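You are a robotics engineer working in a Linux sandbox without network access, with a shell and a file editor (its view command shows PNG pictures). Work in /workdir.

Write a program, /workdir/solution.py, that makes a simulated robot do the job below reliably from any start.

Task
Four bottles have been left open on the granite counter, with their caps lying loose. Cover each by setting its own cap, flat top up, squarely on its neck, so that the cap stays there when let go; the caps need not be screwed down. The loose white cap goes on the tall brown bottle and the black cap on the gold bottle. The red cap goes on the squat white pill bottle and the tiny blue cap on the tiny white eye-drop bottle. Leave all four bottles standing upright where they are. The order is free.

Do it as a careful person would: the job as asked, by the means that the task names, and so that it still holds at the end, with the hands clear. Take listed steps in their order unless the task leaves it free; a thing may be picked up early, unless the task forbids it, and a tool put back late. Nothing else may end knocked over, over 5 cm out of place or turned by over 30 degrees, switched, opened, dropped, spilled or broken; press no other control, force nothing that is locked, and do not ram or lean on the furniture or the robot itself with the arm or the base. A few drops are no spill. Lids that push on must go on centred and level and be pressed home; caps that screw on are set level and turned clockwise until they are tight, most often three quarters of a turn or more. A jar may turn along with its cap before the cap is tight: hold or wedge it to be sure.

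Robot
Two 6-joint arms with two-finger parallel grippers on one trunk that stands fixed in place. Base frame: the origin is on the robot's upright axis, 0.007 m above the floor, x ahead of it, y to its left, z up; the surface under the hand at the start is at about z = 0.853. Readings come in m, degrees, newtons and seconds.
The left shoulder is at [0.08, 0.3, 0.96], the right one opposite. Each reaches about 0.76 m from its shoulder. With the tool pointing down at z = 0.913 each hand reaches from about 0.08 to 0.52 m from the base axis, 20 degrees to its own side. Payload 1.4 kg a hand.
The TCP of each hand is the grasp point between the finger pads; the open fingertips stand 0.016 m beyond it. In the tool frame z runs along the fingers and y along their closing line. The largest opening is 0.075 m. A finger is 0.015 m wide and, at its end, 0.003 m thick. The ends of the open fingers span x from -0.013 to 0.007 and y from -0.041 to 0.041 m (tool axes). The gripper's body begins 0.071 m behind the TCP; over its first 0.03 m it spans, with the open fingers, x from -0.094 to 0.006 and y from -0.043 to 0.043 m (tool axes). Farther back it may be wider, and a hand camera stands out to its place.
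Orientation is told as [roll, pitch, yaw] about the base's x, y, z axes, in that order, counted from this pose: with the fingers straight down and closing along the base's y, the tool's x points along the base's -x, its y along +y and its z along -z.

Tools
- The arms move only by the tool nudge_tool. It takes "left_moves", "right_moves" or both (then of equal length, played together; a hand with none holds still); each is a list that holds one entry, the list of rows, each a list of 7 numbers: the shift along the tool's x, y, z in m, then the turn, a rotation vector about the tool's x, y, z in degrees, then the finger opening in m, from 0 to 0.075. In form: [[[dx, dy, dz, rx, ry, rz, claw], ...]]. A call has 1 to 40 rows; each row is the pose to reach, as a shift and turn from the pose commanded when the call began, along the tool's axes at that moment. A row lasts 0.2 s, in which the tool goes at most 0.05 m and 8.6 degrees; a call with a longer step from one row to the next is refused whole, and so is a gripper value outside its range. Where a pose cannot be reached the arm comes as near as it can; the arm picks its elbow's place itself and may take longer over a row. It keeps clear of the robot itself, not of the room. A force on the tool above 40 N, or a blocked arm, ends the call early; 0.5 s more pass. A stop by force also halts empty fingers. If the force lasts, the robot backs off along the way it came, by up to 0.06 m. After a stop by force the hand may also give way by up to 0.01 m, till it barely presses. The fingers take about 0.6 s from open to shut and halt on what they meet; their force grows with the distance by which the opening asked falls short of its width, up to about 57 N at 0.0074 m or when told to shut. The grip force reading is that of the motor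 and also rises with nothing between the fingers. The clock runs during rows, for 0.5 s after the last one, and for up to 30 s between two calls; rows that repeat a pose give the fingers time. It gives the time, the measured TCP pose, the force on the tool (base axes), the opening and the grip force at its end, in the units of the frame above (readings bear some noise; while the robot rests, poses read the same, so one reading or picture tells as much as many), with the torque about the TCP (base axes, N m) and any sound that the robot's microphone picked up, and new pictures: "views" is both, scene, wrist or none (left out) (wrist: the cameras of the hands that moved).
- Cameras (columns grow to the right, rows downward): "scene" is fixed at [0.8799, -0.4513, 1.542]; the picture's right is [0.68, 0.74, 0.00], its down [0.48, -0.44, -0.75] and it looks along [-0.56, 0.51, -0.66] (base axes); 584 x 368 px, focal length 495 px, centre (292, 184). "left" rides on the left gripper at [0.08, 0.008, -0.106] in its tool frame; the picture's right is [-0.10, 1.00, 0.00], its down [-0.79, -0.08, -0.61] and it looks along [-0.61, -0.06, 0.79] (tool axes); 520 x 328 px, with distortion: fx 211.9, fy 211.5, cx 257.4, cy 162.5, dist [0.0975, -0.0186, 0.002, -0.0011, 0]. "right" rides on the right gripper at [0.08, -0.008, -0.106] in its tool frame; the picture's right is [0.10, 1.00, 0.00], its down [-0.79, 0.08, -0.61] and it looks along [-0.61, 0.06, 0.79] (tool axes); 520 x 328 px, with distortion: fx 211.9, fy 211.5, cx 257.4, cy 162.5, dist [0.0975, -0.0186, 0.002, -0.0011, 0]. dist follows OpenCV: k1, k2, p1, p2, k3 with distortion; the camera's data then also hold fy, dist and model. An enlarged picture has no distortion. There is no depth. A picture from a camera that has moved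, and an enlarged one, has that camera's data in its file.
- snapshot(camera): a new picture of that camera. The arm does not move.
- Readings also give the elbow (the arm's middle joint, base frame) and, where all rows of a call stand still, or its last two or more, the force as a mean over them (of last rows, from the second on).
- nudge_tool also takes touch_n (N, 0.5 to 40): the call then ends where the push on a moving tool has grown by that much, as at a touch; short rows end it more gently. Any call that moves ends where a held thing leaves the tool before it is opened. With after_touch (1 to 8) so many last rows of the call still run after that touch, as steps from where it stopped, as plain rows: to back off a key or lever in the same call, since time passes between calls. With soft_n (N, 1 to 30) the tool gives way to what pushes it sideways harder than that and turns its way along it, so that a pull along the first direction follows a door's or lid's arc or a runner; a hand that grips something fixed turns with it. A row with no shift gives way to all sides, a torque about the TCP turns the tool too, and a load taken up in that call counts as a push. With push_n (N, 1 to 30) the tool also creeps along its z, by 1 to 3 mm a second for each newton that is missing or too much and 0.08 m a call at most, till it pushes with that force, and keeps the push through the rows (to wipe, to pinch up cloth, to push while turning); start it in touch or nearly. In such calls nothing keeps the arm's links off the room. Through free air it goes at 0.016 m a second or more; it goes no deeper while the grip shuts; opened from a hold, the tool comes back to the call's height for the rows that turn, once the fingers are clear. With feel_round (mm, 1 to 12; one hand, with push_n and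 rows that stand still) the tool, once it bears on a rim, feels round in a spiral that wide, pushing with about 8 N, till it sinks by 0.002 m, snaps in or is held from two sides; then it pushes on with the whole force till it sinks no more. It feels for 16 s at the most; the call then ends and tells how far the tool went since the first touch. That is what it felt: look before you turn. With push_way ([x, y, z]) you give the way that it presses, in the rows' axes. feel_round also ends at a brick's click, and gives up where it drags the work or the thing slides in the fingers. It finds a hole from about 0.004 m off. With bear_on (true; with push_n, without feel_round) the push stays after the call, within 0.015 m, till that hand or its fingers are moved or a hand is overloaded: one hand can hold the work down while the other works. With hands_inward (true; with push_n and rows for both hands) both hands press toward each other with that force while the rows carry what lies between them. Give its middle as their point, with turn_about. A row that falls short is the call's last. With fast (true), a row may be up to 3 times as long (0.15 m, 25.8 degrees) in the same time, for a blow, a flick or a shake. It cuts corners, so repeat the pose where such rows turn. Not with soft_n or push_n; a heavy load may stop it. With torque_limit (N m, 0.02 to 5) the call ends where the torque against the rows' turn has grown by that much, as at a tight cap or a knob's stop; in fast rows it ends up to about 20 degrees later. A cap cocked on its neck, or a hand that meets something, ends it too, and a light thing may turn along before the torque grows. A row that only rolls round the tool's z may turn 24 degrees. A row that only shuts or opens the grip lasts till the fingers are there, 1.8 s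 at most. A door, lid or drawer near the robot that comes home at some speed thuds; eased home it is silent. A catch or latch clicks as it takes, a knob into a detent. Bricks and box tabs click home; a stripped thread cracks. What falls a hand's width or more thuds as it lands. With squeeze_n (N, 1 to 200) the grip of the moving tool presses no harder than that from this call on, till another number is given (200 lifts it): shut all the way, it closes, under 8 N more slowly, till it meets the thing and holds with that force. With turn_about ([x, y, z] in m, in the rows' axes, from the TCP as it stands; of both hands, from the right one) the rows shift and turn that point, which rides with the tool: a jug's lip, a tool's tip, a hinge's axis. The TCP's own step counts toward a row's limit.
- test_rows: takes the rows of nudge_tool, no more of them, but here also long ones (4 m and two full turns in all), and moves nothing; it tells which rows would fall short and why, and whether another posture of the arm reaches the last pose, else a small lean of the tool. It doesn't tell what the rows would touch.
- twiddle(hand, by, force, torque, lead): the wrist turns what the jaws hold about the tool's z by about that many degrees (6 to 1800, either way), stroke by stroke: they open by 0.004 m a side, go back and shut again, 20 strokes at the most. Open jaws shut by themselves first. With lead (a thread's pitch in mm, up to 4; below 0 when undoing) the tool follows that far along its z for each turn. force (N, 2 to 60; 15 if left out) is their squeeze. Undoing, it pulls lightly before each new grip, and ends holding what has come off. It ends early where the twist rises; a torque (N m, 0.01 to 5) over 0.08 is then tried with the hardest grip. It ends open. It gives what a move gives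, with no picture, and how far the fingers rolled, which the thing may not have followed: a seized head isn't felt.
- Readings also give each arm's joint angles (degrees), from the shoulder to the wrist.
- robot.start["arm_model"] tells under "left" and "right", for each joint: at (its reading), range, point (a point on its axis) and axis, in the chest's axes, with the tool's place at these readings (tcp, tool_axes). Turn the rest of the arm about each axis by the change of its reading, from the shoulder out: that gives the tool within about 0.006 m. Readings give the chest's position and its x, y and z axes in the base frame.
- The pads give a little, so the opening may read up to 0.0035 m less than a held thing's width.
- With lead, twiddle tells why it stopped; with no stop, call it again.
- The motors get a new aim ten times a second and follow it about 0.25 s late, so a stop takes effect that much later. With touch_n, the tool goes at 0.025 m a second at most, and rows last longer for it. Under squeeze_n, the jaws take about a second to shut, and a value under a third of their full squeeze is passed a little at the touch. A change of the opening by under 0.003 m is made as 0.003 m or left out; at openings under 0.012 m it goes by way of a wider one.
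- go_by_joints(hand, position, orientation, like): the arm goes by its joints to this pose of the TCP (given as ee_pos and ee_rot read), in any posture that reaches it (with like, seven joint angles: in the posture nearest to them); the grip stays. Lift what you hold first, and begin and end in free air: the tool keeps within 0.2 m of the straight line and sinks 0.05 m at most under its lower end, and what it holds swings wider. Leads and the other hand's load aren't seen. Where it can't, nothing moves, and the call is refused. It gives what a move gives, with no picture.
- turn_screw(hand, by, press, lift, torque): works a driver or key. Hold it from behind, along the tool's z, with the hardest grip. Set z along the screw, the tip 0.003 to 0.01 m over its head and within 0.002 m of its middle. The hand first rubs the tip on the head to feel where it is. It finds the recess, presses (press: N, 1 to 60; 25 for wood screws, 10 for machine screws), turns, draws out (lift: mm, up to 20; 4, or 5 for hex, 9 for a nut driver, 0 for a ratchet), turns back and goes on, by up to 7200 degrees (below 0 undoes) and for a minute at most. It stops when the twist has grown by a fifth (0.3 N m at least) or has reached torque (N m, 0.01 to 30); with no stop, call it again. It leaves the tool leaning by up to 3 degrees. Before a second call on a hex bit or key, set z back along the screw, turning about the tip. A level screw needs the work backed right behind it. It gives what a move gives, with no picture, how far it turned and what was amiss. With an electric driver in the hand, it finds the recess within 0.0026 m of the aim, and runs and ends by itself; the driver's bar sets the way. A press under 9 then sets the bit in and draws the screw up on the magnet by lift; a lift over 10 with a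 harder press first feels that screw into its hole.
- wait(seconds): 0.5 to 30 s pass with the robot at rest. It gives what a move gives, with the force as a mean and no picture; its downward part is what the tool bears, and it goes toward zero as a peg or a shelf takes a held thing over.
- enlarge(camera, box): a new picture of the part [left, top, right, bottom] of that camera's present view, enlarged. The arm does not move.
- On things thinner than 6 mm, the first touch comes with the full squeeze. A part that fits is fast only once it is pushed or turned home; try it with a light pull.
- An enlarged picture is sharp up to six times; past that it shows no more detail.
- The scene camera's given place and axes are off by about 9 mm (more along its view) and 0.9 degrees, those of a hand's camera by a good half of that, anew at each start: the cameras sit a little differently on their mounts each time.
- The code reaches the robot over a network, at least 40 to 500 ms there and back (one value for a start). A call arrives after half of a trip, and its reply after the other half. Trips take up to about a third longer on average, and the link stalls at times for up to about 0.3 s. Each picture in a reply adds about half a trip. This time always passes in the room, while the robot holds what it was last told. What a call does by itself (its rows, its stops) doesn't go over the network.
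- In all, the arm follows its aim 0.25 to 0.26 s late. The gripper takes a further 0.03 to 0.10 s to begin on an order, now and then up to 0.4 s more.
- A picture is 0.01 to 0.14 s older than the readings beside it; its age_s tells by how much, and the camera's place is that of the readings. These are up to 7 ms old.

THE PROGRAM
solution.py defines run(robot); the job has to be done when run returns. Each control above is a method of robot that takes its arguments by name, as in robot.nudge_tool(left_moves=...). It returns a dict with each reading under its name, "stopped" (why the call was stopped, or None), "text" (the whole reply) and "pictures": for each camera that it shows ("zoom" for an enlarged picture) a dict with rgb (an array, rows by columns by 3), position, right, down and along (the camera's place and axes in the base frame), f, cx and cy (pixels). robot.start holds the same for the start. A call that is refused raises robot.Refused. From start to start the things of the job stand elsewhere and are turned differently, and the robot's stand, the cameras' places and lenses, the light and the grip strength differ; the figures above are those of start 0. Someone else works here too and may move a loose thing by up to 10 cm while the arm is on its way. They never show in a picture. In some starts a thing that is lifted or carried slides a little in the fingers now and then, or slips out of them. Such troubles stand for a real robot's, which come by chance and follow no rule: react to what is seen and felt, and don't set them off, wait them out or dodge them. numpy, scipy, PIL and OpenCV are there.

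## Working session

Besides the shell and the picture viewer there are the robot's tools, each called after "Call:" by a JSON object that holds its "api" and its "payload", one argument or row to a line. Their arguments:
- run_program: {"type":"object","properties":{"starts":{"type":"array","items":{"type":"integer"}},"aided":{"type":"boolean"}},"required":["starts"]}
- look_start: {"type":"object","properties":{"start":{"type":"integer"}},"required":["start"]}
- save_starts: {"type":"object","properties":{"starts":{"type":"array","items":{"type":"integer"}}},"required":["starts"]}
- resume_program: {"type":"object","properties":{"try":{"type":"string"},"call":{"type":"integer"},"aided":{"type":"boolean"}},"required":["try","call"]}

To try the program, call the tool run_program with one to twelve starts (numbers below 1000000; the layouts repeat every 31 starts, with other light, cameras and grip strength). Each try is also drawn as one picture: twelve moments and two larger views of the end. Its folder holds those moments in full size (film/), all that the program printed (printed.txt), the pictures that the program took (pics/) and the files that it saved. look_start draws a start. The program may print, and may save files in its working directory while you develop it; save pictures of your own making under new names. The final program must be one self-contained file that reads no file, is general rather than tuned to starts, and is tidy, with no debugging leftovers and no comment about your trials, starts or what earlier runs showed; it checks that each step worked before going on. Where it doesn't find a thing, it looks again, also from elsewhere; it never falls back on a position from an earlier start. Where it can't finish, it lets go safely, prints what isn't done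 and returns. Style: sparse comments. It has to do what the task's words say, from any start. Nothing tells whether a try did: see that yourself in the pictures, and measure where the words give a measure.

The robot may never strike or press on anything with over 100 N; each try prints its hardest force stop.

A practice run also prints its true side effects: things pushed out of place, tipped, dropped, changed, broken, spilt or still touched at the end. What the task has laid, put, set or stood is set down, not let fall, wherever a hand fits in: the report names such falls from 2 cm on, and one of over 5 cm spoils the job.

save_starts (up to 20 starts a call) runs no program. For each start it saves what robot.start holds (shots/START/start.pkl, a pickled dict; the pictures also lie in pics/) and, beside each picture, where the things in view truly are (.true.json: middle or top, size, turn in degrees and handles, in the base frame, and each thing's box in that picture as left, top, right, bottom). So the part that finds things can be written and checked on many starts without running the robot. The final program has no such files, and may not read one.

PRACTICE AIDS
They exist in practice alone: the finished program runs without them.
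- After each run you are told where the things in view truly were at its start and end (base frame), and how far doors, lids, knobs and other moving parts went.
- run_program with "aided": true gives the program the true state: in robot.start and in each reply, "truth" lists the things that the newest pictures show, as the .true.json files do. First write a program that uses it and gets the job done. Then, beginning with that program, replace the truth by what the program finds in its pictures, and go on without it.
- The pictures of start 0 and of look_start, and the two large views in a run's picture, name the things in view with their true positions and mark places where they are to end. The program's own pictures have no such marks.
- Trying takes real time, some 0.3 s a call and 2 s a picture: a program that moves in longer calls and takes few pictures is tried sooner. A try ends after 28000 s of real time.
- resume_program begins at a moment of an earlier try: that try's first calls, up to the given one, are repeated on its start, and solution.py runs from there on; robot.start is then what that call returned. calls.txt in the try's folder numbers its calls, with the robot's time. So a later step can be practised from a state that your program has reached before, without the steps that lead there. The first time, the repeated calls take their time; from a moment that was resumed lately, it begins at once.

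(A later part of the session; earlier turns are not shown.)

Call:
{"api": "run_program", "payload": {
  "starts": [107],
  "aided": true
}}

```text
start 107: the program ran to its end; ended at 797 s after 721 calls; force stops 0; side effects: none; picture: runs/020_start107/film.png
truly, at the start (base frame, m): eye drops cap middle [0.529, 0.174, 0.864], turned -6.0 degrees; eye drops middle [0.649, 0.045, 0.885], turned -46.0 degrees; pain relief cap middle [0.512, 0.015, 0.864], turned -6.0 degrees; pain relief middle [0.648, -0.042, 0.893], turned 102.0 degrees; fish oil cap middle [0.485, -0.143, 0.864], turned -6.0 degrees; fish oil middle [0.645, -0.205, 0.908], turned 127.0 degrees; peroxide cap middle [0.486, -0.324, 0.864], turned -6.0 degrees; peroxide middle [0.591, -0.298, 0.93], turned -22.0 degrees; makeup brush middle [0.712, -0.369, 0.867], turned 79.0 degrees; third oak chest top drawer middle [0.66, -0.449, 0.748], slid to 0.0 (shut 0.0, open 0.42); calcium tablet middle [0.681, -0.544, 0.863], turned 74.0 degrees; first oak chest top drawer middle [0.747, 0.356, 0.748], slid to 0.0 (shut 0.0, open 0.42); night guard middle [0.776, 0.259, 0.861], turned 14.0 degrees; calcium tablet middle [0.678, -0.568, 0.863], turned -6.0 degrees; ring dish middle [0.74, -0.11, 0.866], turned -6.0 degrees; pill dish middle [0.692, -0.558, 0.861], turned -6.0 degrees
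truly, at the end (base frame, m): eye drops cap middle [0.646, 0.047, 0.913], turned -14.0 degrees; eye drops middle [0.646, 0.047, 0.885], turned -45.0 degrees; pain relief cap middle [0.646, -0.044, 0.928], turned -3.0 degrees; pain relief middle [0.646, -0.044, 0.893], turned 102.0 degrees; fish oil cap middle [0.646, -0.204, 0.958], turned -32.0 degrees; fish oil middle [0.646, -0.204, 0.908], turned 127.0 degrees; peroxide cap middle [0.591, -0.298, 1.003], turned 1.0 degrees; peroxide middle [0.591, -0.298, 0.93], turned -22.0 degrees
truly, parts that move: third oak chest top drawer slides from 0 (shut) to 420 (open) mm: 0 at the start, 0 to 0 on the way, 0 at the end; first oak chest top drawer slides from 0 (shut) to 420 (open) mm: 0 at the start, 0 to 0 on the way, 0 at the end; blue tuesday lid turns from 0 (shut) to 115 (open) degrees: -0 at the start, -0 to -0 on the way, -0 at the end; blue monday lid turns from 0 (shut) to 115 (open) degrees: -0 at the start, -0 to -0 on the way, -0 at the end; blue wednesday lid turns from 0 (shut) to 115 (open) degrees: -0 at the start, -0 to -0 on the way, -0 at the end; blue sunday lid turns from 0 (shut) to 115 (open) degrees: -0 at the start, -0 to -0 on the way, -0 at the end; blue thursday lid turns from 0 (shut) to 115 (open) degrees: -0 at the start, -0 to -0 on the way, -0 at the end; watch band link turns from -30 (shut) to 30 (open) degrees: 0 at the start, 0 to 0 on the way, -0 at the end
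white cap 9; blue cap 9; red cap 7; black cap 5;
```

```bash
cd /workdir; grep -E "GAUGE|PICK|creep|settle|TRUTH" runs/020_start107/log.txt | cut -c1-140 | sed 's/load.*true/true/'
```

```text
 19.2 c37 PICK white cap right [  0.  -42.   -5.1]
 62.0 c51 settle right [ 477.3 -336.9  898.2] [  0.  -42.   -5.1] lee 39.6 err [-0.5  1.1  4.3] jl [-11   1 -42 -15  27 -27] w57.9
 66.0 c54 settle right [ 477.3 -336.9  879.2] [  0.  -42.   -5.1] lee 37.4 err [3.1 0.  2.3] jl [-13   0 -13  14  19  -4] w57.9
 69.0 c55 settle right [ 477.3 -336.9  876.2] [  0.  -42.   -5.1] lee 37.1 err [-1.8  0.8 -1.6] jl [-26  -5 -17 -31  32 -31] w57.9
 72.2 c56 settle right [ 477.3 -336.9  876.2] [  0.  -42.   -5.1] lee 37.1 err [-1.  -1.  -0.5] jl [ -9  10 -55  -1  21 -13] w57.9
 74.2 c57 TRUTH moved peroxide cap [-1. -1.  1.] 0
 87.9 c68 GAUGE [-1.5 -3.  30. ] [0.9 0.4] s0.64 true [-1. -4. 30.] 1 0
 93.8 c69 settle right [ 581.3 -309.5 1034.7] [ -0.  -41.7   1. ] lee 9.1 err [-2.6  2.   2.8] jl [-21  39 -76  15   9 -18] w38.7
 93.8 c72 GAUGE [-2.6  3.9 13.2] [-1.6  0.6] s0.69 true [-3.  3. 14.] 1 0
 99.1 c73 settle right [ 581.2 -309.8 1032.3] [  1.  -40.3   0.5] lee 8.2 err [ 1.2 -2.5 -0.2] jl [  3   8 -35   5   9  21] w38.7
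 99.1 c76 GAUGE [ 1.4 -1.6  6.1] [0.4 0.6] s0.73 true [ 2. -2.  7.] 1 0
118.2 c93 creep 4.0 -> [ 0.6 -0.4  0.2] n 17 lee 7.8 w38.7
118.2 c96 GAUGE [ 0.9 -0.6  0.5] [ 1.2 -0.1] s0.71 true [ 1. -1.  1.] 2 0
147.1 c122 creep -3.0 -> [ 0.8 -1.1 -0.4] n 23 lee 7.9 w38.7
147.1 c125 GAUGE [ 0.8 -1.1 -0.2] [ 1.7 -0.3] s0.75 true [ 1. -2. -0.] 2 0
173.5 c149 creep -3.0 -> [ 0.6  0.1 -0.1] n 17 lee 7.9 w38.7
173.5 c152 GAUGE [ 0.7 -0.8 -0.2] [ 1.5 -0.4] s0.77 true [ 1. -1. -0.] 2 0
198.9 c175 creep -3.0 -> [-0.9  0.5 -1.2] n 18 lee 8.0 w38.7
198.9 c178 GAUGE [-0.8 -0.1 -1.4] [ 2.1 -0.6] s0.71 true [ 0. -1. -1.] 3 0
230.8 c207 creep -3.0 -> [ 0.2  1.1 -0.3] n 23 lee 7.9 w38.7
230.8 c210 GAUGE [-0.   0.6 -0.6] [ 1.8 -0.6] s0.72 true [ 0.  0. -0.] 3 0
245.2 c222 creep -3.0 -> [-0.6 -0.2 -3.7] n 10 lee 7.8 w38.7
245.2 c225 GAUGE [-0.5  0.4 -4.2] [ 2.6 -0.6] s0.68 true [ 0.  0. -4.] 3 0
248.2 c226 creep -9.0 -> [-0.4  0.6 -9.5] n 1 lee 7.5 w38.7
248.2 c229 GAUGE [-0.4  0.2 -8.4] [ 3.6 -0.8] s0.70 true [ 0.  0. -8.] 4 0
263.3 c243 PICK blue cap left [  0.  -50.  -17.6]
291.6 c257 settle left [517.2 154.7 897.1] [  0.  -50.  -17.6] lee 40.1 err [2.2 0.7 8.3] jl [-17   5  19 -42  43  -4] w37.8
295.5 c260 settle left [517.2 154.7 878.1] [  0.  -50.  -17.6] lee 38.1 err [-0.9  1.4 -3.8] jl [-22 -16 -20 -20  19 -18] w37.8
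298.8 c261 settle left [517.2 154.7 875.1] [  0.  -50.  -17.6] lee 37.8 err [ 0.2 -0.9  0.1] jl [-19 -19 -35  24  30   9] w37.8
312.7 c273 GAUGE [-0.6  6.4 40.4] [-1.3  0.8] s0.77 true [-1.  7. 41.] 1 0
318.4 c274 settle left [639.   29.9 942.4] [  1.2 -49.6 -25.9] lee 7.5 err [-1.2  1.4  8.1] jl [ -6  41  -8 -33 -13  -4] w19.2
318.4 c277 GAUGE [-0.8  1.1 17.4] [-1.   0.7] s0.69 true [-1.  2. 18.] 1 0
332.0 c288 creep 4.0 -> [0.3 0.2 3.6] n 11 lee 7.5 w19.2
332.0 c291 GAUGE [-0.   0.2  4.3] [-1.   0.1] s0.70 true [0. 1. 5.] 2 0
339.2 c296 TRUTH moved eye drops [1. 0. 1.] 2
343.2 c300 creep -3.0 -> [ 3.  -1.5 -0.5] n 9 lee 7.6 w19.2
343.2 c302 TRUTH moved eye drops [-1.  0. -1.] 0
343.2 c303 GAUGE [ 2.6 -1.3 -0.4] [-0.5  0.8] s0.72 true [ 3. -1.  1.] 1 0
389.1 c346 creep -3.0 -> [-1.2  0.5 -0.5] n 31 lee 7.9 w19.2
389.1 c349 GAUGE [-1.   0.6 -1. ] [ 1.7 -1.5] s0.74 true [-1.  0.  0.] 1 0
393.1 c351 TRUTH moved eye drops [-1.  1.  1.] 2
395.1 c353 TRUTH moved eye drops [ 1. -1. -1.] 0
417.3 c375 creep -3.0 -> [-0.2  0.4  4. ] n 20 lee 7.9 w19.2
417.3 c378 GAUGE [-0.5 -1.2  4.2] [0.  0.2] s0.66 true [ 0. -1.  5.] 1 0
436.4 c395 TRUTH moved eye drops [1. 0. 1.] 2
437.4 c396 creep -3.0 -> [ 3.2 -0.6 -0.7] n 18 lee 8.0 w19.2
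437.4 c399 GAUGE [ 1.7  0.6 -0.2] [-1.4  0.2] s0.78 true [3. 0. 0.] 1 1
480.3 c439 creep -3.0 -> [0.2 0.2 3.1] n 29 lee 8.0 w19.2
480.3 c442 GAUGE [ 1.2 -0.6  2.7] [-0.2 -0.3] s0.65 true [2. 0. 3.] 1 0
487.6 c447 creep -3.0 -> [-2.3  0.5 -3.7] n 5 lee 8.2 w19.2
487.6 c450 GAUGE [-0.9  0.4 -3.6] [ 2.  -1.2] s0.70 true [-1.  0. -4.] 1 1
493.8 c454 TRUTH moved eye drops [-2.  1.  0.] 2
493.8 c454 creep -9.0 -> [ -1.2   0.3 -10.2] n 4 lee 8.1 w19.2
493.8 c457 GAUGE [ 0.   0.1 -9.7] [-0.5 -0. ] s0.87 true [  0.  -1. -10.] 2 2
497.5 c458 TRUTH moved eye drops [-1.  0. -1.] 0
509.4 c473 PICK red cap right [  0.  -54.   24.5]
540.1 c488 settle right [500.9  -6.4 896.4] [  0.  -54.   24.5] lee 28.9 err [1.2 3.6 4.4] jl [-29  33  23 -59  15  -6] w46.7
543.4 c490 settle right [500.9  -6.4 877.4] [  0.  -54.   24.5] lee 29.9 err [-1.8  0.1 -0.5] jl [-36  63 -29 -54   6 -36] w46.7
546.6 c491 settle right [500.9  -6.4 874.4] [  0.  -54.   24.5] lee 30.1 err [-0.1 -0.1  0.6] jl [-40  75 -38 -50  15 -14] w46.7
560.9 c504 GAUGE [-3.2  6.1 46.2] [ 0.2 -0.2] s0.71 true [-3.   5.  46.5] 1 0
566.5 c505 settle right [635.6 -60.3 958.9] [ -0.1 -55.5  26.8] lee 8.6 err [-0.8  0.5 -0.3] jl [-33  41 -42 -14   3 -21] w27.5
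566.5 c508 GAUGE [-0.3 -0.5 10.6] [-0.3 -2. ] s0.85 true [-1.  -1.  10.5] 1 0
578.8 c518 creep 4.0 -> [-0.1  0.4  4. ] n 10 lee 8.5 w27.5
578.8 c521 GAUGE [ 0.1 -0.1  4.1] [-0.1 -0.5] s0.87 true [0.  0.  4.5] 0 0
592.0 c532 creep -3.0 -> [ 5.   1.9 -0.6] n 11 lee 8.4 w27.5
592.0 c535 GAUGE [5.1 2.  0.2] [-0.5 -1.1] s0.84 true [5.  2.  0.5] 1 0
606.6 c545 settle right [635.8 -59.5 955.6] [ -0.9 -54.4  27.4] lee 8.1 err [0.7 0.  1.2] jl [-30  31  -4 -32  -3 -12] w27.5
606.6 c548 GAUGE [0.4 1.  6.9] [-0.2  0.3] s0.87 true [0.  1.  7.5] 1 0
616.7 c556 creep 4.0 -> [-0.7 -0.4  0.2] n 8 lee 7.9 w27.5
616.7 c559 GAUGE [-0.8 -0.2  0.7] [0.5 0.4] s0.91 true [-1.   0.   0.5] 1 0
632.0 c572 creep -3.0 -> [-0.9 -0.2 -7.2] n 10 lee 7.9 w27.5
632.0 c575 GAUGE [-0.7 -0.4 -7.5] [0.8 0.6] s0.91 true [-1.   0.  -7.5] 2 0
638.1 c579 creep -9.0 -> [-0.6 -0.5 -9.5] n 4 lee 8.0 w27.5
638.1 c582 GAUGE [-0.1  0.1 -9.6] [-0.5 -0.4] s0.89 true [ 0.   1.  -9.5] 2 2
641.9 c583 TRUTH moved pain relief [-1. -1.  0.] 0
653.1 c600 PICK black cap right [  0.  -50.   18.5]
681.7 c616 settle right [ 475.2 -161.1  897.1] [  0.  -50.   18.5] lee 37.1 err [ 0.4 -0.4 -3. ] jl [-47  62 -49 -29  19 -11] w53.8
685.9 c619 settle right [ 475.2 -161.1  878.1] [  0.  -50.   18.5] lee 34.0 err [ 0.8 -0.8 -0.3] jl [-23  53 -34 -49 -17   7] w53.8
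689.0 c620 settle right [ 475.2 -161.1  875.1] [  0.  -50.   18.5] lee 33.7 err [0.1 1.1 0.1] jl [-39  47 -27 -45   0 -26] w53.8
704.1 c633 GAUGE [-6.5  8.8 41.2] [ 1.8 -0.7] s0.69 true [-6.   8.  41.5] 1 0
709.9 c634 settle right [ 633.2 -216.   988.7] [ -0.7 -50.6  -8.3] lee 8.6 err [-2.3  0.2  4.7] jl [-30  59 -20 -49 -11 -19] w35.2
709.9 c637 GAUGE [-2.  -1.6 15.6] [-0.9  0.6] s0.64 true [-2.  -1.  15.5] 1 0
726.2 c651 creep 4.0 -> [-0.1 -0.3 -0.9] n 14 lee 8.7 w35.2
726.2 c654 GAUGE [-0.5 -0.2 -1. ] [1.2 0.5] s0.74 true [ 0.   0.  -0.5] 1 0
758.4 c684 creep -3.0 -> [0.3 0.2 2.4] n 23 lee 8.7 w35.2
758.4 c687 GAUGE [0.2 0.6 2.2] [1.2 0.4] s0.61 true [1.  1.  2.5] 1 0
765.7 c692 creep -3.0 -> [-0.4  0.  -3.4] n 5 lee 8.7 w35.2
765.7 c695 GAUGE [-0.3  0.4 -4.1] [1.4 0.5] s0.78 true [ 1.   1.  -3.5] 1 0
771.0 c698 creep -9.0 -> [-0.4  0.6 -9.2] n 3 lee 8.8 w35.2
771.0 c701 GAUGE [-0.6  0.  -8.2] [1.6 0.6] s0.75 true [ 0.   0.  -8.5] 2 0
```

Call:
{"api": "run_program", "payload": {
  "starts": [139,141,142,144,145,146,147,148,149,150,151,152],
  "aided": true
}}

```text
start 139: the program ran to its end; ended at 483 s after 451 calls; force stops 0; side effects: none; picture: runs/021_start139/film.png
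truly, at the start (base frame, m): eye drops cap middle [0.538, 0.169, 0.859], turned -6.0 degrees; eye drops middle [0.623, 0.174, 0.88], turned 14.0 degrees; pain relief cap middle [0.522, 0.01, 0.859], turned -6.0 degrees; pain relief middle [0.525, 0.109, 0.888], turned -141.0 degrees; fish oil cap middle [0.497, -0.148, 0.859], turned -6.0 degrees; fish oil middle [0.595, -0.137, 0.903], turned 37.0 degrees; peroxide cap middle [0.5, -0.329, 0.859], turned -6.0 degrees; peroxide middle [0.595, -0.267, 0.925], turned 64.0 degrees; makeup brush middle [0.727, -0.371, 0.862], turned 79.0 degrees; third oak chest top drawer middle [0.676, -0.452, 0.743], slid to 0.0 (shut 0.0, open 0.42); calcium tablet middle [0.698, -0.547, 0.858], turned 74.0 degrees; night guard middle [0.783, 0.257, 0.856], turned 14.0 degrees; first oak chest top drawer middle [0.754, 0.354, 0.743], slid to 0.0 (shut 0.0, open 0.42); calcium tablet middle [0.695, -0.571, 0.858], turned -6.0 degrees; ring dish middle [0.752, -0.113, 0.861], turned -6.0 degrees; pill dish middle [0.708, -0.561, 0.856], turned -6.0 degrees
truly, at the end (base frame, m): eye drops cap middle [0.621, 0.176, 0.908], turned 68.0 degrees; eye drops middle [0.621, 0.176, 0.88], turned 14.0 degrees; pain relief cap middle [0.523, 0.109, 0.923], turned -15.0 degrees; pain relief middle [0.523, 0.109, 0.888], turned -141.0 degrees; fish oil cap middle [0.592, -0.137, 0.953], turned -8.0 degrees; fish oil middle [0.592, -0.137, 0.903], turned 37.0 degrees; peroxide cap middle [0.593, -0.267, 0.998], turned -2.0 degrees; peroxide middle [0.593, -0.267, 0.925], turned 64.0 degrees
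truly, parts that move: third oak chest top drawer slides from 0 (shut) to 420 (open) mm: 0 at the start, 0 to 0 on the way, 0 at the end; first oak chest top drawer slides from 0 (shut) to 420 (open) mm: 0 at the start, 0 to 0 on the way, 0 at the end; blue tuesday lid turns from 0 (shut) to 115 (open) degrees: -0 at the start, -0 to -0 on the way, -0 at the end; second oak cupboard drawer slides from 0 (shut) to 420 (open) mm: 0 at the start, 0 to 0 on the way, 0 at the end; watch band link turns from -30 (shut) to 30 (open) degrees: -0 at the start, -0 to -0 on the way, -0 at the end; watch band link turns from -30 (shut) to 30 (open) degrees: 0 at the start, 0 to 0 on the way, 0 at the end; watch band link turns from -30 (shut) to 30 (open) degrees: 0 at the start, 0 to 0 on the way, 0 at the end; watch band link turns from -30 (shut) to 30 (open) degrees: -0 at the start, -0 to -0 on the way, 0 at the end
red cap 5; black cap 4; white cap 5; blue cap 4;

start 141: the program ran to its end; ended at 517 s after 552 calls; force stops 0; side effects: none; picture: runs/021_start141/film.png
truly, at the start (base frame, m): eye drops cap middle [0.527, 0.155, 0.868], turned -6.0 degrees; eye drops middle [0.624, 0.042, 0.889], turned 79.0 degrees; pain relief cap middle [0.51, -0.004, 0.868], turned -6.0 degrees; pain relief middle [0.491, 0.055, 0.897], turned -50.0 degrees; fish oil cap middle [0.484, -0.162, 0.868], turned -6.0 degrees; fish oil middle [0.598, -0.09, 0.912], turned -103.0 degrees; peroxide cap middle [0.485, -0.343, 0.868], turned -6.0 degrees; peroxide middle [0.588, -0.283, 0.934], turned -173.0 degrees; makeup brush middle [0.712, -0.387, 0.871], turned 79.0 degrees; third oak chest top drawer middle [0.661, -0.467, 0.752], slid to 0.0 (shut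 0.0, open 0.42); first oak chest top drawer middle [0.744, 0.338, 0.752], slid to 0.0 (shut 0.0, open 0.42); ring dish middle [0.739, -0.128, 0.87], turned -6.0 degrees; calcium tablet middle [0.682, -0.562, 0.867], turned 74.0 degrees; toothbrush middle [0.753, 0.102, 0.87], turned 82.0 degrees; blue monday lid middle [0.789, -0.395, 0.886], turned to -0.0 degrees (shut 0.0, open 115.0); calcium tablet middle [0.679, -0.586, 0.867], turned -6.0 degrees
truly, at the end (base frame, m): eye drops cap middle [0.621, 0.044, 0.917], turned -26.0 degrees; eye drops middle [0.621, 0.044, 0.889], turned 80.0 degrees; pain relief cap middle [0.489, 0.052, 0.932], turned -53.0 degrees; pain relief middle [0.489, 0.052, 0.897], turned -50.0 degrees; fish oil cap middle [0.595, -0.092, 0.962], turned -4.0 degrees; fish oil middle [0.595, -0.092, 0.912], turned -103.0 degrees; peroxide cap middle [0.588, -0.284, 1.007], turned 1.0 degrees; peroxide middle [0.588, -0.284, 0.934], turned -173.0 degrees
truly, parts that move: third oak chest top drawer slides from 0 (shut) to 420 (open) mm: 0 at the start, 0 to 0 on the way, 0 at the end; first oak chest top drawer slides from 0 (shut) to 420 (open) mm: 0 at the start, 0 to 0 on the way, 0 at the end; blue monday lid turns from 0 (shut) to 115 (open) degrees: -0 at the start, -0 to -0 on the way, -0 at the end; blue tuesday lid turns from 0 (shut) to 115 (open) degrees: -0 at the start, -0 to -0 on the way, -0 at the end; blue wednesday lid turns from 0 (shut) to 115 (open) degrees: -0 at the start, -0 to -0 on the way, -0 at the end; blue sunday lid turns from 0 (shut) to 115 (open) degrees: -0 at the start, -0 to -0 on the way, -0 at the end; watch band link turns from -30 (shut) to 30 (open) degrees: -0 at the start, -0 to -0 on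 the way, -0 at the end; watch band link turns from -30 (shut) to 30 (open) degrees: 0 at the start, 0 to 0 on the way, 0 at the end
white cap 5; black cap 4; blue cap 6; Setback: the gold bottle is not seen where it was.
red cap 7;

start 142: the program ran to its end; ended at 598 s after 482 calls; force stops 0; side effects: none; picture: runs/021_start142/film.png
truly, at the start (base frame, m): eye drops cap middle [0.54, 0.222, 0.876], turned -3.0 degrees; eye drops middle [0.609, 0.15, 0.897], turned -57.0 degrees; pain relief cap middle [0.533, 0.062, 0.876], turned -3.0 degrees; pain relief middle [0.647, 0.082, 0.905], turned 36.0 degrees; fish oil cap middle [0.515, -0.097, 0.876], turned -3.0 degrees; fish oil middle [0.644, 0.0, 0.92], turned 56.0 degrees; peroxide cap middle [0.527, -0.278, 0.876], turned -3.0 degrees; peroxide middle [0.612, -0.29, 0.942], turned 179.0 degrees; third oak chest top drawer middle [0.71, -0.391, 0.76], slid to 0.0 (shut 0.0, open 0.42); makeup brush middle [0.756, -0.308, 0.879], turned 82.0 degrees; calcium tablet middle [0.736, -0.485, 0.875], turned 77.0 degrees; first oak chest top drawer middle [0.746, 0.418, 0.76], slid to 0.0 (shut 0.0, open 0.42); calcium tablet middle [0.735, -0.509, 0.875], turned -3.0 degrees; pill dish middle [0.748, -0.498, 0.873], turned -3.0 degrees; calcium tablet middle [0.76, -0.486, 0.875], turned 117.0 degrees; calcium tablet middle [0.759, -0.51, 0.875], turned 37.0 degrees
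truly, at the end (base frame, m): eye drops cap middle [0.61, 0.15, 0.925], turned -11.0 degrees; eye drops middle [0.61, 0.15, 0.897], turned -58.0 degrees; pain relief cap middle [0.642, 0.083, 0.94], turned -11.0 degrees; pain relief middle [0.642, 0.083, 0.905], turned 36.0 degrees; fish oil cap middle [0.64, -0.002, 0.97], turned -1.0 degrees; fish oil middle [0.64, -0.002, 0.92], turned 55.0 degrees; peroxide cap middle [0.611, -0.289, 1.015], turned 3.0 degrees; peroxide middle [0.611, -0.289, 0.942], turned 179.0 degrees
truly, parts that move: third oak chest top drawer slides from 0 (shut) to 420 (open) mm: 0 at the start, 0 to 0 on the way, 0 at the end; first oak chest top drawer slides from 0 (shut) to 420 (open) mm: 0 at the start, 0 to 0 on the way, 0 at the end; third oak chest third drawer slides from 0 (shut) to 420 (open) mm: 0 at the start, 0 to 0 on the way, 0 at the end; second oak cupboard drawer slides from 0 (shut) to 420 (open) mm: 0 at the start, 0 to 0 on the way, 0 at the end; watch band link turns from -30 (shut) to 30 (open) degrees: -0 at the start, -0 to -0 on the way, -0 at the end; watch band link turns from -30 (shut) to 30 (open) degrees: -0 at the start, -0 to -0 on the way, -0 at the end; watch band link turns from -30 (shut) to 30 (open) degrees: 0 at the start, 0 to 0 on the way, 0 at the end; watch band link turns from -30 (shut) to 30 (open) degrees: 0 at the start, 0 to 0 on the way, 0 at the end
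blue cap 7; white cap 4; red cap 4; black cap 4;

start 144: the program ran to its end; ended at 413 s after 405 calls; force stops 0; side effects: none; picture: runs/021_start144/film.png
truly, at the start (base frame, m): eye drops cap middle [0.482, 0.311, 0.864], turned 4.0 degrees; eye drops middle [0.6, 0.368, 0.885], turned 1.0 degrees; pain relief middle [0.628, 0.272, 0.892], turned 49.0 degrees; fish oil cap middle [0.497, -0.009, 0.864], turned 4.0 degrees; fish oil middle [0.524, 0.077, 0.907], turned 52.0 degrees; peroxide cap middle [0.531, -0.187, 0.864], turned 4.0 degrees; peroxide middle [0.632, -0.117, 0.93], turned 105.0 degrees; hand soap middle [0.429, 0.894, 0.907], turned -86.0 degrees; third oak chest top drawer middle [0.726, -0.278, 0.747], slid to 0.0 (shut 0.0, open 0.42); hand soap pump middle [0.421, 0.894, 0.984], slid to -0.0 (shut 0.0, open 0.012); makeup brush middle [0.762, -0.189, 0.867], turned 89.0 degrees; first oak chest top drawer middle [0.663, 0.53, 0.747], slid to 0.0 (shut 0.0, open 0.42); electric toothbrush middle [0.711, 0.589, 0.959], turned -86.0 degrees; third oak chest third drawer middle [0.722, -0.278, 0.594], slid to 0.0 (shut 0.0, open 0.42); night guard middle [0.709, 0.439, 0.861], turned 24.0 degrees; comb middle [0.779, -0.529, 0.858], turned 96.0 degrees
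truly, at the end (base frame, m): eye drops cap middle [0.599, 0.366, 0.912], turned 10.0 degrees; eye drops middle [0.599, 0.366, 0.885], turned 0.0 degrees; pain relief cap middle [0.627, 0.271, 0.927], turned 51.0 degrees; pain relief middle [0.627, 0.271, 0.892], turned 48.0 degrees; fish oil cap middle [0.522, 0.075, 0.957], turned 0.0 degrees; fish oil middle [0.522, 0.075, 0.907], turned 52.0 degrees; peroxide cap middle [0.63, -0.116, 1.002], turned 7.0 degrees; peroxide middle [0.63, -0.116, 0.93], turned 105.0 degrees
truly, parts that move: third oak chest top drawer slides from 0 (shut) to 420 (open) mm: 0 at the start, 0 to 0 on the way, 0 at the end; hand soap pump slides from 0 (shut) to 12 (open) mm: -0 at the start, -0 to -0 on the way, -0 at the end; first oak chest top drawer slides from 0 (shut) to 420 (open) mm: 0 at the start, 0 to 0 on the way, 0 at the end; third oak chest third drawer slides from 0 (shut) to 420 (open) mm: 0 at the start, 0 to 0 on the way, 0 at the end; second oak cupboard drawer slides from 0 (shut) to 420 (open) mm: 0 at the start, 0 to 0 on the way, 0 at the end; sanitizer start button slides from 0 (shut) to 3 (open) mm: -0 at the start, -0 to -0 on the way, -0 at the end; watch band link turns from -30 (shut) to 30 (open) degrees: -0 at the start, -0 to -0 on the way, -0 at the end; watch band link turns from -30 (shut) to 30 (open) degrees: 0 at the start, 0 to 0 on the way, 0 at the end
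blue cap 4; red cap 5; black cap 4; white cap 4;

start 145: the program ran to its end; ended at 471 s after 409 calls; force stops 0; side effects: none; picture: runs/021_start145/film.png
truly, at the start (base frame, m): eye drops cap middle [0.488, 0.305, 0.865], turned 4.0 degrees; eye drops middle [0.49, 0.244, 0.886], turned 100.0 degrees; pain relief cap middle [0.498, 0.146, 0.865], turned 4.0 degrees; pain relief middle [0.637, 0.17, 0.894], turned 98.0 degrees; fish oil cap middle [0.498, -0.015, 0.865], turned 4.0 degrees; fish oil middle [0.601, 0.081, 0.909], turned -103.0 degrees; peroxide cap middle [0.53, -0.193, 0.865], turned 4.0 degrees; peroxide middle [0.676, -0.18, 0.931], turned -93.0 degrees; third oak chest top drawer middle [0.723, -0.286, 0.749], slid to 0.0 (shut 0.0, open 0.42); hand soap middle [0.442, 0.89, 0.909], turned -86.0 degrees; hand soap pump middle [0.435, 0.889, 0.985], slid to -0.0 (shut 0.0, open 0.012); first oak chest top drawer middle [0.672, 0.522, 0.749], slid to 0.0 (shut 0.0, open 0.42); electric toothbrush middle [0.721, 0.581, 0.96], turned -86.0 degrees; third oak chest third drawer middle [0.72, -0.287, 0.595], slid to 0.0 (shut 0.0, open 0.42); night guard middle [0.716, 0.431, 0.862], turned 24.0 degrees; comb middle [0.772, -0.538, 0.86], turned 96.0 degrees
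truly, at the end (base frame, m): eye drops cap middle [0.488, 0.245, 0.914], turned 59.0 degrees; eye drops middle [0.488, 0.245, 0.886], turned 100.0 degrees; pain relief cap middle [0.636, 0.169, 0.929], turned 5.0 degrees; pain relief middle [0.636, 0.169, 0.894], turned 98.0 degrees; fish oil cap middle [0.601, 0.081, 0.959], turned 15.0 degrees; fish oil middle [0.601, 0.081, 0.909], turned -103.0 degrees; peroxide cap middle [0.674, -0.18, 1.004], turned 4.0 degrees; peroxide middle [0.674, -0.18, 0.931], turned -93.0 degrees
truly, parts that move: third oak chest top drawer slides from 0 (shut) to 420 (open) mm: 0 at the start, 0 to 0 on the way, 0 at the end; hand soap pump slides from 0 (shut) to 12 (open) mm: -0 at the start, -0 to -0 on the way, -0 at the end; first oak chest top drawer slides from 0 (shut) to 420 (open) mm: 0 at the start, 0 to 0 on the way, 0 at the end; third oak chest third drawer slides from 0 (shut) to 420 (open) mm: 0 at the start, 0 to 0 on the way, 0 at the end; second oak cupboard drawer slides from 0 (shut) to 420 (open) mm: 0 at the start, 0 to 0 on the way, 0 at the end; watch band link turns from -30 (shut) to 30 (open) degrees: -0 at the start, -0 to -0 on the way, -0 at the end; watch band link turns from -30 (shut) to 30 (open) degrees: 0 at the start, 0 to 0 on the way, 0 at the end; watch band link turns from -30 (shut) to 30 (open) degrees: 0 at the start, 0 to 0 on the way, 0 at the end
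red cap 4; black cap 7; blue cap 4; white cap 4;

start 146: the program ran to its end; ended at 533 s after 425 calls; force stops 0; side effects: none; picture: runs/021_start146/film.png
truly, at the start (base frame, m): eye drops cap middle [0.389, 0.183, 0.867], turned 4.0 degrees; eye drops middle [0.369, 0.264, 0.888], turned 16.0 degrees; pain relief cap middle [0.4, 0.023, 0.867], turned 4.0 degrees; pain relief middle [0.514, 0.067, 0.896], turned -30.0 degrees; fish oil cap middle [0.402, -0.137, 0.867], turned 4.0 degrees; fish oil middle [0.491, -0.108, 0.911], turned -128.0 degrees; peroxide cap middle [0.435, -0.315, 0.867], turned 4.0 degrees; peroxide middle [0.535, -0.248, 0.933], turned 108.0 degrees; night guard middle [0.616, 0.31, 0.864], turned 24.0 degrees; toothbrush middle [0.62, 0.169, 0.869], turned 92.0 degrees; electric toothbrush middle [0.619, 0.46, 0.962], turned -86.0 degrees; third oak chest top drawer middle [0.629, -0.407, 0.751], slid to 0.0 (shut 0.0, open 0.42); soaking cup middle [0.695, 0.385, 0.897], turned 4.0 degrees; yellow sponge middle [0.707, 0.221, 0.874]; ring dish middle [0.647, -0.059, 0.869], turned 4.0 degrees; gold ring middle [0.64, 0.04, 0.862], turned 4.0 degrees
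truly, at the end (base frame, m): eye drops cap middle [0.366, 0.265, 0.916], turned -8.0 degrees; eye drops middle [0.366, 0.265, 0.888], turned 16.0 degrees; pain relief cap middle [0.513, 0.068, 0.931], turned 16.0 degrees; pain relief middle [0.513, 0.068, 0.896], turned -30.0 degrees; fish oil cap middle [0.49, -0.108, 0.961], turned 7.0 degrees; fish oil middle [0.49, -0.108, 0.911], turned -128.0 degrees; peroxide cap middle [0.533, -0.248, 1.006], turned -4.0 degrees; peroxide middle [0.533, -0.248, 0.933], turned 108.0 degrees; electric toothbrush middle [0.619, 0.46, 0.962], turned -86.0 degrees; night guard middle [0.616, 0.31, 0.864], turned 24.0 degrees
truly, parts that move: third oak chest top drawer slides from 0 (shut) to 420 (open) mm: 0 at the start, 0 to 0 on the way, 0 at the end; third oak chest third drawer slides from 0 (shut) to 420 (open) mm: 0 at the start, 0 to 0 on the way, 0 at the end; second oak cupboard drawer slides from 0 (shut) to 420 (open) mm: 0 at the start, 0 to 0 on the way, 0 at the end; watch band link turns from -30 (shut) to 30 (open) degrees: -0 at the start, -0 to -0 on the way, -0 at the end; watch band link turns from -30 (shut) to 30 (open) degrees: 0 at the start, 0 to 0 on the way, 0 at the end; watch band link turns from -30 (shut) to 30 (open) degrees: 0 at the start, 0 to 0 on the way, 0 at the end; watch band link turns from -30 (shut) to 30 (open) degrees: -0 at the start, -0 to -0 on the way, -0 at the end; watch band link turns from -30 (shut) to 30 (open) degrees: 0 at the start, 0 to 0 on the way, 0 at the end
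red cap 5; black cap 5; white cap 3; blue cap 4;

start 147: the program ran to its end; ended at 442 s after 407 calls; force stops 0; side effects: none; picture: runs/021_start147/film.png
truly, at the start (base frame, m): eye drops cap middle [0.434, 0.33, 0.861], turned 6.0 degrees; eye drops middle [0.606, 0.356, 0.882], turned 81.0 degrees; pain relief cap middle [0.451, 0.171, 0.861], turned 6.0 degrees; pain relief middle [0.527, 0.165, 0.89], turned -16.0 degrees; fish oil cap middle [0.458, 0.011, 0.861], turned 6.0 degrees; fish oil middle [0.589, 0.044, 0.905], turned -148.0 degrees; peroxide cap middle [0.496, -0.166, 0.861], turned 6.0 degrees; peroxide middle [0.621, -0.095, 0.927], turned -169.0 degrees; toothbrush middle [0.666, 0.324, 0.863], turned 94.0 degrees; night guard middle [0.657, 0.465, 0.858], turned 26.0 degrees; gold ring middle [0.689, 0.196, 0.856], turned 6.0 degrees; third oak chest top drawer middle [0.694, -0.251, 0.745], slid to 0.0 (shut 0.0, open 0.42); second oak cupboard drawer middle [0.65, 0.151, 0.73], slid to 0.0 (shut 0.0, open 0.42); makeup brush middle [0.727, -0.162, 0.864], turned 91.0 degrees; first oak chest top drawer middle [0.609, 0.554, 0.745], slid to 0.0 (shut 0.0, open 0.42); yellow sponge middle [0.751, 0.378, 0.869]
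truly, at the end (base frame, m): eye drops cap middle [0.605, 0.357, 0.91], turned 7.0 degrees; eye drops middle [0.605, 0.357, 0.882], turned 81.0 degrees; pain relief cap middle [0.524, 0.165, 0.925], turned -4.0 degrees; pain relief middle [0.524, 0.165, 0.89], turned -16.0 degrees; fish oil cap middle [0.587, 0.046, 0.955], turned 12.0 degrees; fish oil middle [0.587, 0.046, 0.905], turned -148.0 degrees; peroxide cap middle [0.619, -0.096, 1.0], turned 8.0 degrees; peroxide middle [0.619, -0.096, 0.928], turned -169.0 degrees
truly, parts that move: third oak chest top drawer slides from 0 (shut) to 420 (open) mm: 0 at the start, 0 to 0 on the way, 0 at the end; second oak cupboard drawer slides from 0 (shut) to 420 (open) mm: 0 at the start, 0 to 0 on the way, 0 at the end; first oak chest top drawer slides from 0 (shut) to 420 (open) mm: 0 at the start, 0 to 0 on the way, 0 at the end; third oak chest third drawer slides from 0 (shut) to 420 (open) mm: 0 at the start, 0 to 0 on the way, 0 at the end; watch band link turns from -30 (shut) to 30 (open) degrees: -0 at the start, -0 to -0 on the way, -0 at the end; watch band link turns from -30 (shut) to 30 (open) degrees: 0 at the start, 0 to 0 on the way, 0 at the end; watch band link turns from -30 (shut) to 30 (open) degrees: 0 at the start, 0 to 0 on the way, 0 at the end; sanitizer start button slides from 0 (shut) to 3 (open) mm: -0 at the start, -0 to -0 on the way, -0 at the end
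red cap 4; blue cap 4; black cap 6; white cap 4;

start 148: the program ran to its end; ended at 392 s after 394 calls; force stops 0; side effects: none; picture: runs/021_start148/film.png
truly, at the start (base frame, m): eye drops cap middle [0.527, 0.216, 0.859], turned -2.0 degrees; eye drops middle [0.488, 0.156, 0.88], turned 142.0 degrees; pain relief cap middle [0.521, 0.056, 0.859], turned -2.0 degrees; pain relief middle [0.649, -0.001, 0.887], turned 144.0 degrees; fish oil cap middle [0.504, -0.104, 0.859], turned -2.0 degrees; fish oil middle [0.496, -0.039, 0.902], turned -175.0 degrees; peroxide cap middle [0.518, -0.284, 0.859], turned -2.0 degrees; peroxide middle [0.632, -0.306, 0.925], turned 79.0 degrees; third oak chest top drawer middle [0.701, -0.397, 0.742], slid to 0.0 (shut 0.0, open 0.42); makeup brush middle [0.747, -0.313, 0.862], turned 83.0 degrees; night guard middle [0.767, 0.317, 0.856], turned 18.0 degrees; toothbrush middle [0.755, 0.177, 0.861], turned 86.0 degrees; first oak chest top drawer middle [0.732, 0.412, 0.742], slid to 0.0 (shut 0.0, open 0.42); calcium tablet middle [0.727, -0.515, 0.858], turned -2.0 degrees; pill dish middle [0.739, -0.503, 0.856], turned -2.0 degrees; calcium tablet middle [0.751, -0.516, 0.858], turned 38.0 degrees
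truly, at the end (base frame, m): eye drops cap middle [0.487, 0.156, 0.907], turned 9.0 degrees; eye drops middle [0.487, 0.156, 0.88], turned 142.0 degrees; pain relief cap middle [0.647, 0.0, 0.922], turned -17.0 degrees; pain relief middle [0.647, 0.0, 0.887], turned 144.0 degrees; fish oil cap middle [0.494, -0.038, 0.952], turned -70.0 degrees; fish oil middle [0.494, -0.038, 0.902], turned -175.0 degrees; peroxide cap middle [0.629, -0.305, 0.997], turned -5.0 degrees; peroxide middle [0.629, -0.305, 0.925], turned 79.0 degrees
truly, parts that move: third oak chest top drawer slides from 0 (shut) to 420 (open) mm: 0 at the start, 0 to 0 on the way, 0 at the end; first oak chest top drawer slides from 0 (shut) to 420 (open) mm: 0 at the start, 0 to 0 on the way, 0 at the end; third oak chest third drawer slides from 0 (shut) to 420 (open) mm: 0 at the start, 0 to 0 on the way, 0 at the end; second oak cupboard drawer slides from 0 (shut) to 420 (open) mm: 0 at the start, 0 to 0 on the way, 0 at the end; blue wednesday lid turns from 0 (shut) to 115 (open) degrees: -0 at the start, -0 to -0 on the way, -0 at the end; blue thursday lid turns from 0 (shut) to 115 (open) degrees: -0 at the start, -0 to -0 on the way, -0 at the end; blue tuesday lid turns from 0 (shut) to 115 (open) degrees: -0 at the start, -0 to -0 on the way, -0 at the end; blue friday lid turns from 0 (shut) to 115 (open) degrees: -0 at the start, -0 to -0 on the way, -0 at the end
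blue cap 4; white cap 5; black cap 4; red cap 5;

start 149: the program ran to its end; ended at 445 s after 516 calls; force stops 0; side effects: none; picture: runs/021_start149/film.png
truly, at the start (base frame, m): eye drops cap middle [0.445, 0.315, 0.86], turned 4.0 degrees; eye drops middle [0.626, 0.306, 0.881], turned -8.0 degrees; pain relief cap middle [0.455, 0.155, 0.86], turned 4.0 degrees; pain relief middle [0.58, 0.178, 0.889], turned 114.0 degrees; fish oil cap middle [0.455, -0.005, 0.86], turned 4.0 degrees; fish oil middle [0.573, 0.082, 0.904], turned -90.0 degrees; peroxide cap middle [0.487, -0.184, 0.86], turned 4.0 degrees; peroxide middle [0.591, -0.062, 0.926], turned -16.0 degrees; toothbrush middle [0.676, 0.299, 0.862], turned 92.0 degrees; night guard middle [0.673, 0.44, 0.857], turned 24.0 degrees; third oak chest top drawer middle [0.681, -0.277, 0.744], slid to 0.0 (shut 0.0, open 0.42); gold ring middle [0.694, 0.17, 0.855], turned 4.0 degrees; makeup brush middle [0.718, -0.189, 0.863], turned 89.0 degrees; second oak cupboard drawer middle [0.653, 0.127, 0.729], slid to 0.0 (shut 0.0, open 0.42); first oak chest top drawer middle [0.628, 0.531, 0.744], slid to 0.0 (shut 0.0, open 0.42); yellow sponge middle [0.763, 0.35, 0.868]
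truly, at the end (base frame, m): eye drops cap middle [0.623, 0.306, 0.909], turned 5.0 degrees; eye drops middle [0.623, 0.306, 0.881], turned -7.0 degrees; pain relief cap middle [0.577, 0.178, 0.924], turned 11.0 degrees; pain relief middle [0.577, 0.178, 0.889], turned 114.0 degrees; fish oil cap middle [0.571, 0.084, 0.954], turned 18.0 degrees; fish oil middle [0.571, 0.084, 0.904], turned -90.0 degrees; peroxide cap middle [0.591, -0.062, 0.999], turned 14.0 degrees; peroxide middle [0.591, -0.062, 0.927], turned -16.0 degrees
truly, parts that move: third oak chest top drawer slides from 0 (shut) to 420 (open) mm: 0 at the start, 0 to 0 on the way, 0 at the end; second oak cupboard drawer slides from 0 (shut) to 420 (open) mm: 0 at the start, 0 to 0 on the way, 0 at the end; first oak chest top drawer slides from 0 (shut) to 420 (open) mm: 0 at the start, 0 to 0 on the way, 0 at the end; third oak chest third drawer slides from 0 (shut) to 420 (open) mm: 0 at the start, 0 to 0 on the way, 0 at the end; watch band link turns from -30 (shut) to 30 (open) degrees: -0 at the start, -0 to -0 on the way, -0 at the end; watch band link turns from -30 (shut) to 30 (open) degrees: 0 at the start, 0 to 0 on the way, 0 at the end; watch band link turns from -30 (shut) to 30 (open) degrees: 0 at the start, 0 to 0 on the way, 0 at the end; sanitizer start button slides from 0 (shut) to 3 (open) mm: -0 at the start, -0 to -0 on the way, -0 at the end
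red cap 6; blue cap 4; black cap 5; white cap 4;

start 150: the program ran to its end; ended at 423 s after 448 calls; force stops 0; side effects: none; picture: runs/021_start150/film.png
truly, at the start (base frame, m): eye drops cap middle [0.458, 0.235, 0.877], turned 0.0 degrees; eye drops middle [0.421, 0.279, 0.898], turned 152.0 degrees; pain relief cap middle [0.458, 0.075, 0.877], turned 0.0 degrees; pain relief middle [0.533, 0.185, 0.905], turned -170.0 degrees; fish oil cap middle [0.449, -0.085, 0.877], turned 0.0 degrees; fish oil middle [0.553, 0.023, 0.92], turned 98.0 degrees; peroxide cap middle [0.469, -0.265, 0.877], turned 0.0 degrees; peroxide middle [0.581, -0.166, 0.943], turned -140.0 degrees; third oak chest top drawer middle [0.656, -0.371, 0.76], slid to 0.0 (shut 0.0, open 0.42); first oak chest top drawer middle [0.655, 0.439, 0.76], slid to 0.0 (shut 0.0, open 0.42); calcium tablet middle [0.687, -0.463, 0.876], turned 80.0 degrees; calcium tablet middle [0.687, -0.487, 0.876], turned 0.0 degrees; pill dish middle [0.699, -0.475, 0.874], turned 0.0 degrees; calcium tablet middle [0.711, -0.463, 0.876], turned 120.0 degrees; calcium tablet middle [0.711, -0.487, 0.876], turned 40.0 degrees; third oak chest third drawer middle [0.652, -0.371, 0.607], slid to 0.0 (shut 0.0, open 0.42)
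truly, at the end (base frame, m): eye drops cap middle [0.419, 0.277, 0.925], turned 54.0 degrees; eye drops middle [0.419, 0.277, 0.898], turned 152.0 degrees; pain relief cap middle [0.532, 0.184, 0.94], turned 15.0 degrees; pain relief middle [0.532, 0.184, 0.905], turned -171.0 degrees; fish oil cap middle [0.553, 0.021, 0.97], turned 14.0 degrees; fish oil middle [0.553, 0.021, 0.92], turned 98.0 degrees; peroxide cap middle [0.581, -0.166, 1.015], turned 9.0 degrees; peroxide middle [0.581, -0.166, 0.943], turned -140.0 degrees
truly, parts that move: third oak chest top drawer slides from 0 (shut) to 420 (open) mm: 0 at the start, 0 to 0 on the way, 0 at the end; first oak chest top drawer slides from 0 (shut) to 420 (open) mm: 0 at the start, 0 to 0 on the way, 0 at the end; third oak chest third drawer slides from 0 (shut) to 420 (open) mm: 0 at the start, 0 to 0 on the way, 0 at the end; second oak cupboard drawer slides from 0 (shut) to 420 (open) mm: 0 at the start, 0 to 0 on the way, 0 at the end; watch band link turns from -30 (shut) to 30 (open) degrees: -0 at the start, -0 to -0 on the way, -0 at the end; watch band link turns from -30 (shut) to 30 (open) degrees: 0 at the start, 0 to 0 on the way, 0 at the end; watch band link turns from -30 (shut) to 30 (open) degrees: 0 at the start, 0 to 0 on the way, 0 at the end; watch band link turns from -30 (shut) to 30 (open) degrees: 0 at the start, 0 to 0 on the way, -0 at the end
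red cap 4; black cap 6; white cap 4; blue cap 4;

start 151: the program ran to its end; ended at 631 s after 434 calls; force stops 0; side effects: none; picture: runs/021_start151/film.png
truly, at the start (base frame, m): eye drops cap middle [0.535, 0.196, 0.871], turned -7.0 degrees; eye drops middle [0.651, 0.296, 0.892], turned -82.0 degrees; pain relief cap middle [0.516, 0.038, 0.871], turned -7.0 degrees; pain relief middle [0.685, 0.128, 0.9], turned 3.0 degrees; fish oil cap middle [0.488, -0.12, 0.871], turned -7.0 degrees; fish oil middle [0.613, -0.208, 0.915], turned -3.0 degrees; peroxide cap middle [0.487, -0.301, 0.871], turned -7.0 degrees; peroxide middle [0.615, -0.348, 0.937], turned -116.0 degrees; makeup brush middle [0.713, -0.348, 0.874], turned 78.0 degrees; third oak chest top drawer middle [0.661, -0.428, 0.754], slid to 0.0 (shut 0.0, open 0.42); calcium tablet middle [0.681, -0.523, 0.87], turned 73.0 degrees; calcium tablet middle [0.678, -0.547, 0.87], turned -7.0 degrees; pill dish middle [0.692, -0.536, 0.868], turned -7.0 degrees; calcium tablet middle [0.705, -0.526, 0.87], turned 113.0 degrees; first oak chest top drawer middle [0.754, 0.377, 0.754], slid to 0.0 (shut 0.0, open 0.42); calcium tablet middle [0.702, -0.55, 0.87], turned 33.0 degrees
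truly, at the end (base frame, m): eye drops cap middle [0.651, 0.297, 0.92], turned 6.0 degrees; eye drops middle [0.651, 0.297, 0.892], turned -81.0 degrees; pain relief cap middle [0.682, 0.128, 0.935], turned 7.0 degrees; pain relief middle [0.682, 0.128, 0.9], turned 3.0 degrees; fish oil cap middle [0.612, -0.208, 0.965], turned -19.0 degrees; fish oil middle [0.612, -0.208, 0.915], turned -3.0 degrees; peroxide cap middle [0.612, -0.349, 1.01], turned -11.0 degrees; peroxide middle [0.612, -0.349, 0.937], turned -116.0 degrees
truly, parts that move: third oak chest top drawer slides from 0 (shut) to 420 (open) mm: 0 at the start, 0 to 0 on the way, 0 at the end; first oak chest top drawer slides from 0 (shut) to 420 (open) mm: 0 at the start, 0 to 0 on the way, 0 at the end; blue tuesday lid turns from 0 (shut) to 115 (open) degrees: -0 at the start, -0 to -0 on the way, -0 at the end; second oak cupboard drawer slides from 0 (shut) to 420 (open) mm: 0 at the start, 0 to 0 on the way, 0 at the end; watch band link turns from -30 (shut) to 30 (open) degrees: -0 at the start, -0 to -0 on the way, -0 at the end; watch band link turns from -30 (shut) to 30 (open) degrees: -0 at the start, -0 to -0 on the way, -0 at the end; watch band link turns from -30 (shut) to 30 (open) degrees: 0 at the start, 0 to 0 on the way, 0 at the end; watch band link turns from -30 (shut) to 30 (open) degrees: 0 at the start, 0 to 0 on the way, 0 at the end
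black cap 6; blue cap 4; white cap 4; red cap 4;

start 152: the program ran to its end; ended at 399 s after 372 calls; force stops 0; side effects: none; picture: runs/021_start152/film.png
truly, at the start (base frame, m): eye drops cap middle [0.464, 0.248, 0.867], turned 5.0 degrees; eye drops middle [0.659, 0.155, 0.888], turned -168.0 degrees; pain relief cap middle [0.478, 0.088, 0.867], turned 5.0 degrees; pain relief middle [0.546, 0.057, 0.896], turned -95.0 degrees; fish oil cap middle [0.481, -0.072, 0.867], turned 5.0 degrees; fish oil middle [0.604, -0.022, 0.911], turned -25.0 degrees; peroxide cap middle [0.516, -0.25, 0.867], turned 5.0 degrees; peroxide middle [0.587, -0.117, 0.933], turned 156.0 degrees; toothbrush middle [0.696, 0.237, 0.869], turned 93.0 degrees; night guard middle [0.69, 0.378, 0.864], turned 25.0 degrees; first oak chest top drawer middle [0.644, 0.468, 0.75], slid to 0.0 (shut 0.0, open 0.42); third oak chest top drawer middle [0.712, -0.339, 0.75], slid to 0.0 (shut 0.0, open 0.42); makeup brush middle [0.747, -0.25, 0.87], turned 90.0 degrees; gold ring middle [0.717, 0.108, 0.862], turned 5.0 degrees; electric toothbrush middle [0.692, 0.528, 0.962], turned -85.0 degrees; yellow sponge middle [0.782, 0.289, 0.874]
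truly, at the end (base frame, m): eye drops cap middle [0.655, 0.155, 0.916], turned -2.0 degrees; eye drops middle [0.655, 0.155, 0.888], turned -168.0 degrees; pain relief cap middle [0.542, 0.057, 0.931], turned 1.0 degrees; pain relief middle [0.542, 0.057, 0.896], turned -96.0 degrees; fish oil cap middle [0.602, -0.022, 0.961], turned 1.0 degrees; fish oil middle [0.602, -0.022, 0.911], turned -25.0 degrees; peroxide cap middle [0.516, -0.25, 0.867], turned 5.0 degrees; peroxide middle [0.587, -0.117, 0.933], turned 156.0 degrees
truly, parts that move: first oak chest top drawer slides from 0 (shut) to 420 (open) mm: 0 at the start, 0 to 0 on the way, 0 at the end; third oak chest top drawer slides from 0 (shut) to 420 (open) mm: 0 at the start, 0 to 0 on the way, 0 at the end; third oak chest third drawer slides from 0 (shut) to 420 (open) mm: 0 at the start, 0 to 0 on the way, 0 at the end; blue monday lid turns from 0 (shut) to 115 (open) degrees: -0 at the start, -0 to -0 on the way, -0 at the end; blue sunday lid turns from 0 (shut) to 115 (open) degrees: -0 at the start, -0 to -0 on the way, -0 at the end; second oak cupboard drawer slides from 0 (shut) to 420 (open) mm: 0 at the start, 0 to 0 on the way, 0 at the end; watch band link turns from -30 (shut) to 30 (open) degrees: -0 at the start, -0 to -0 on the way, -0 at the end; watch band link turns from -30 (shut) to 30 (open) degrees: 0 at the start, 0 to 0 on the way, 0 at the end
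red cap 5; blue cap 4; black cap 4; Not done: the white cap is not seen on the brown bottle.
```

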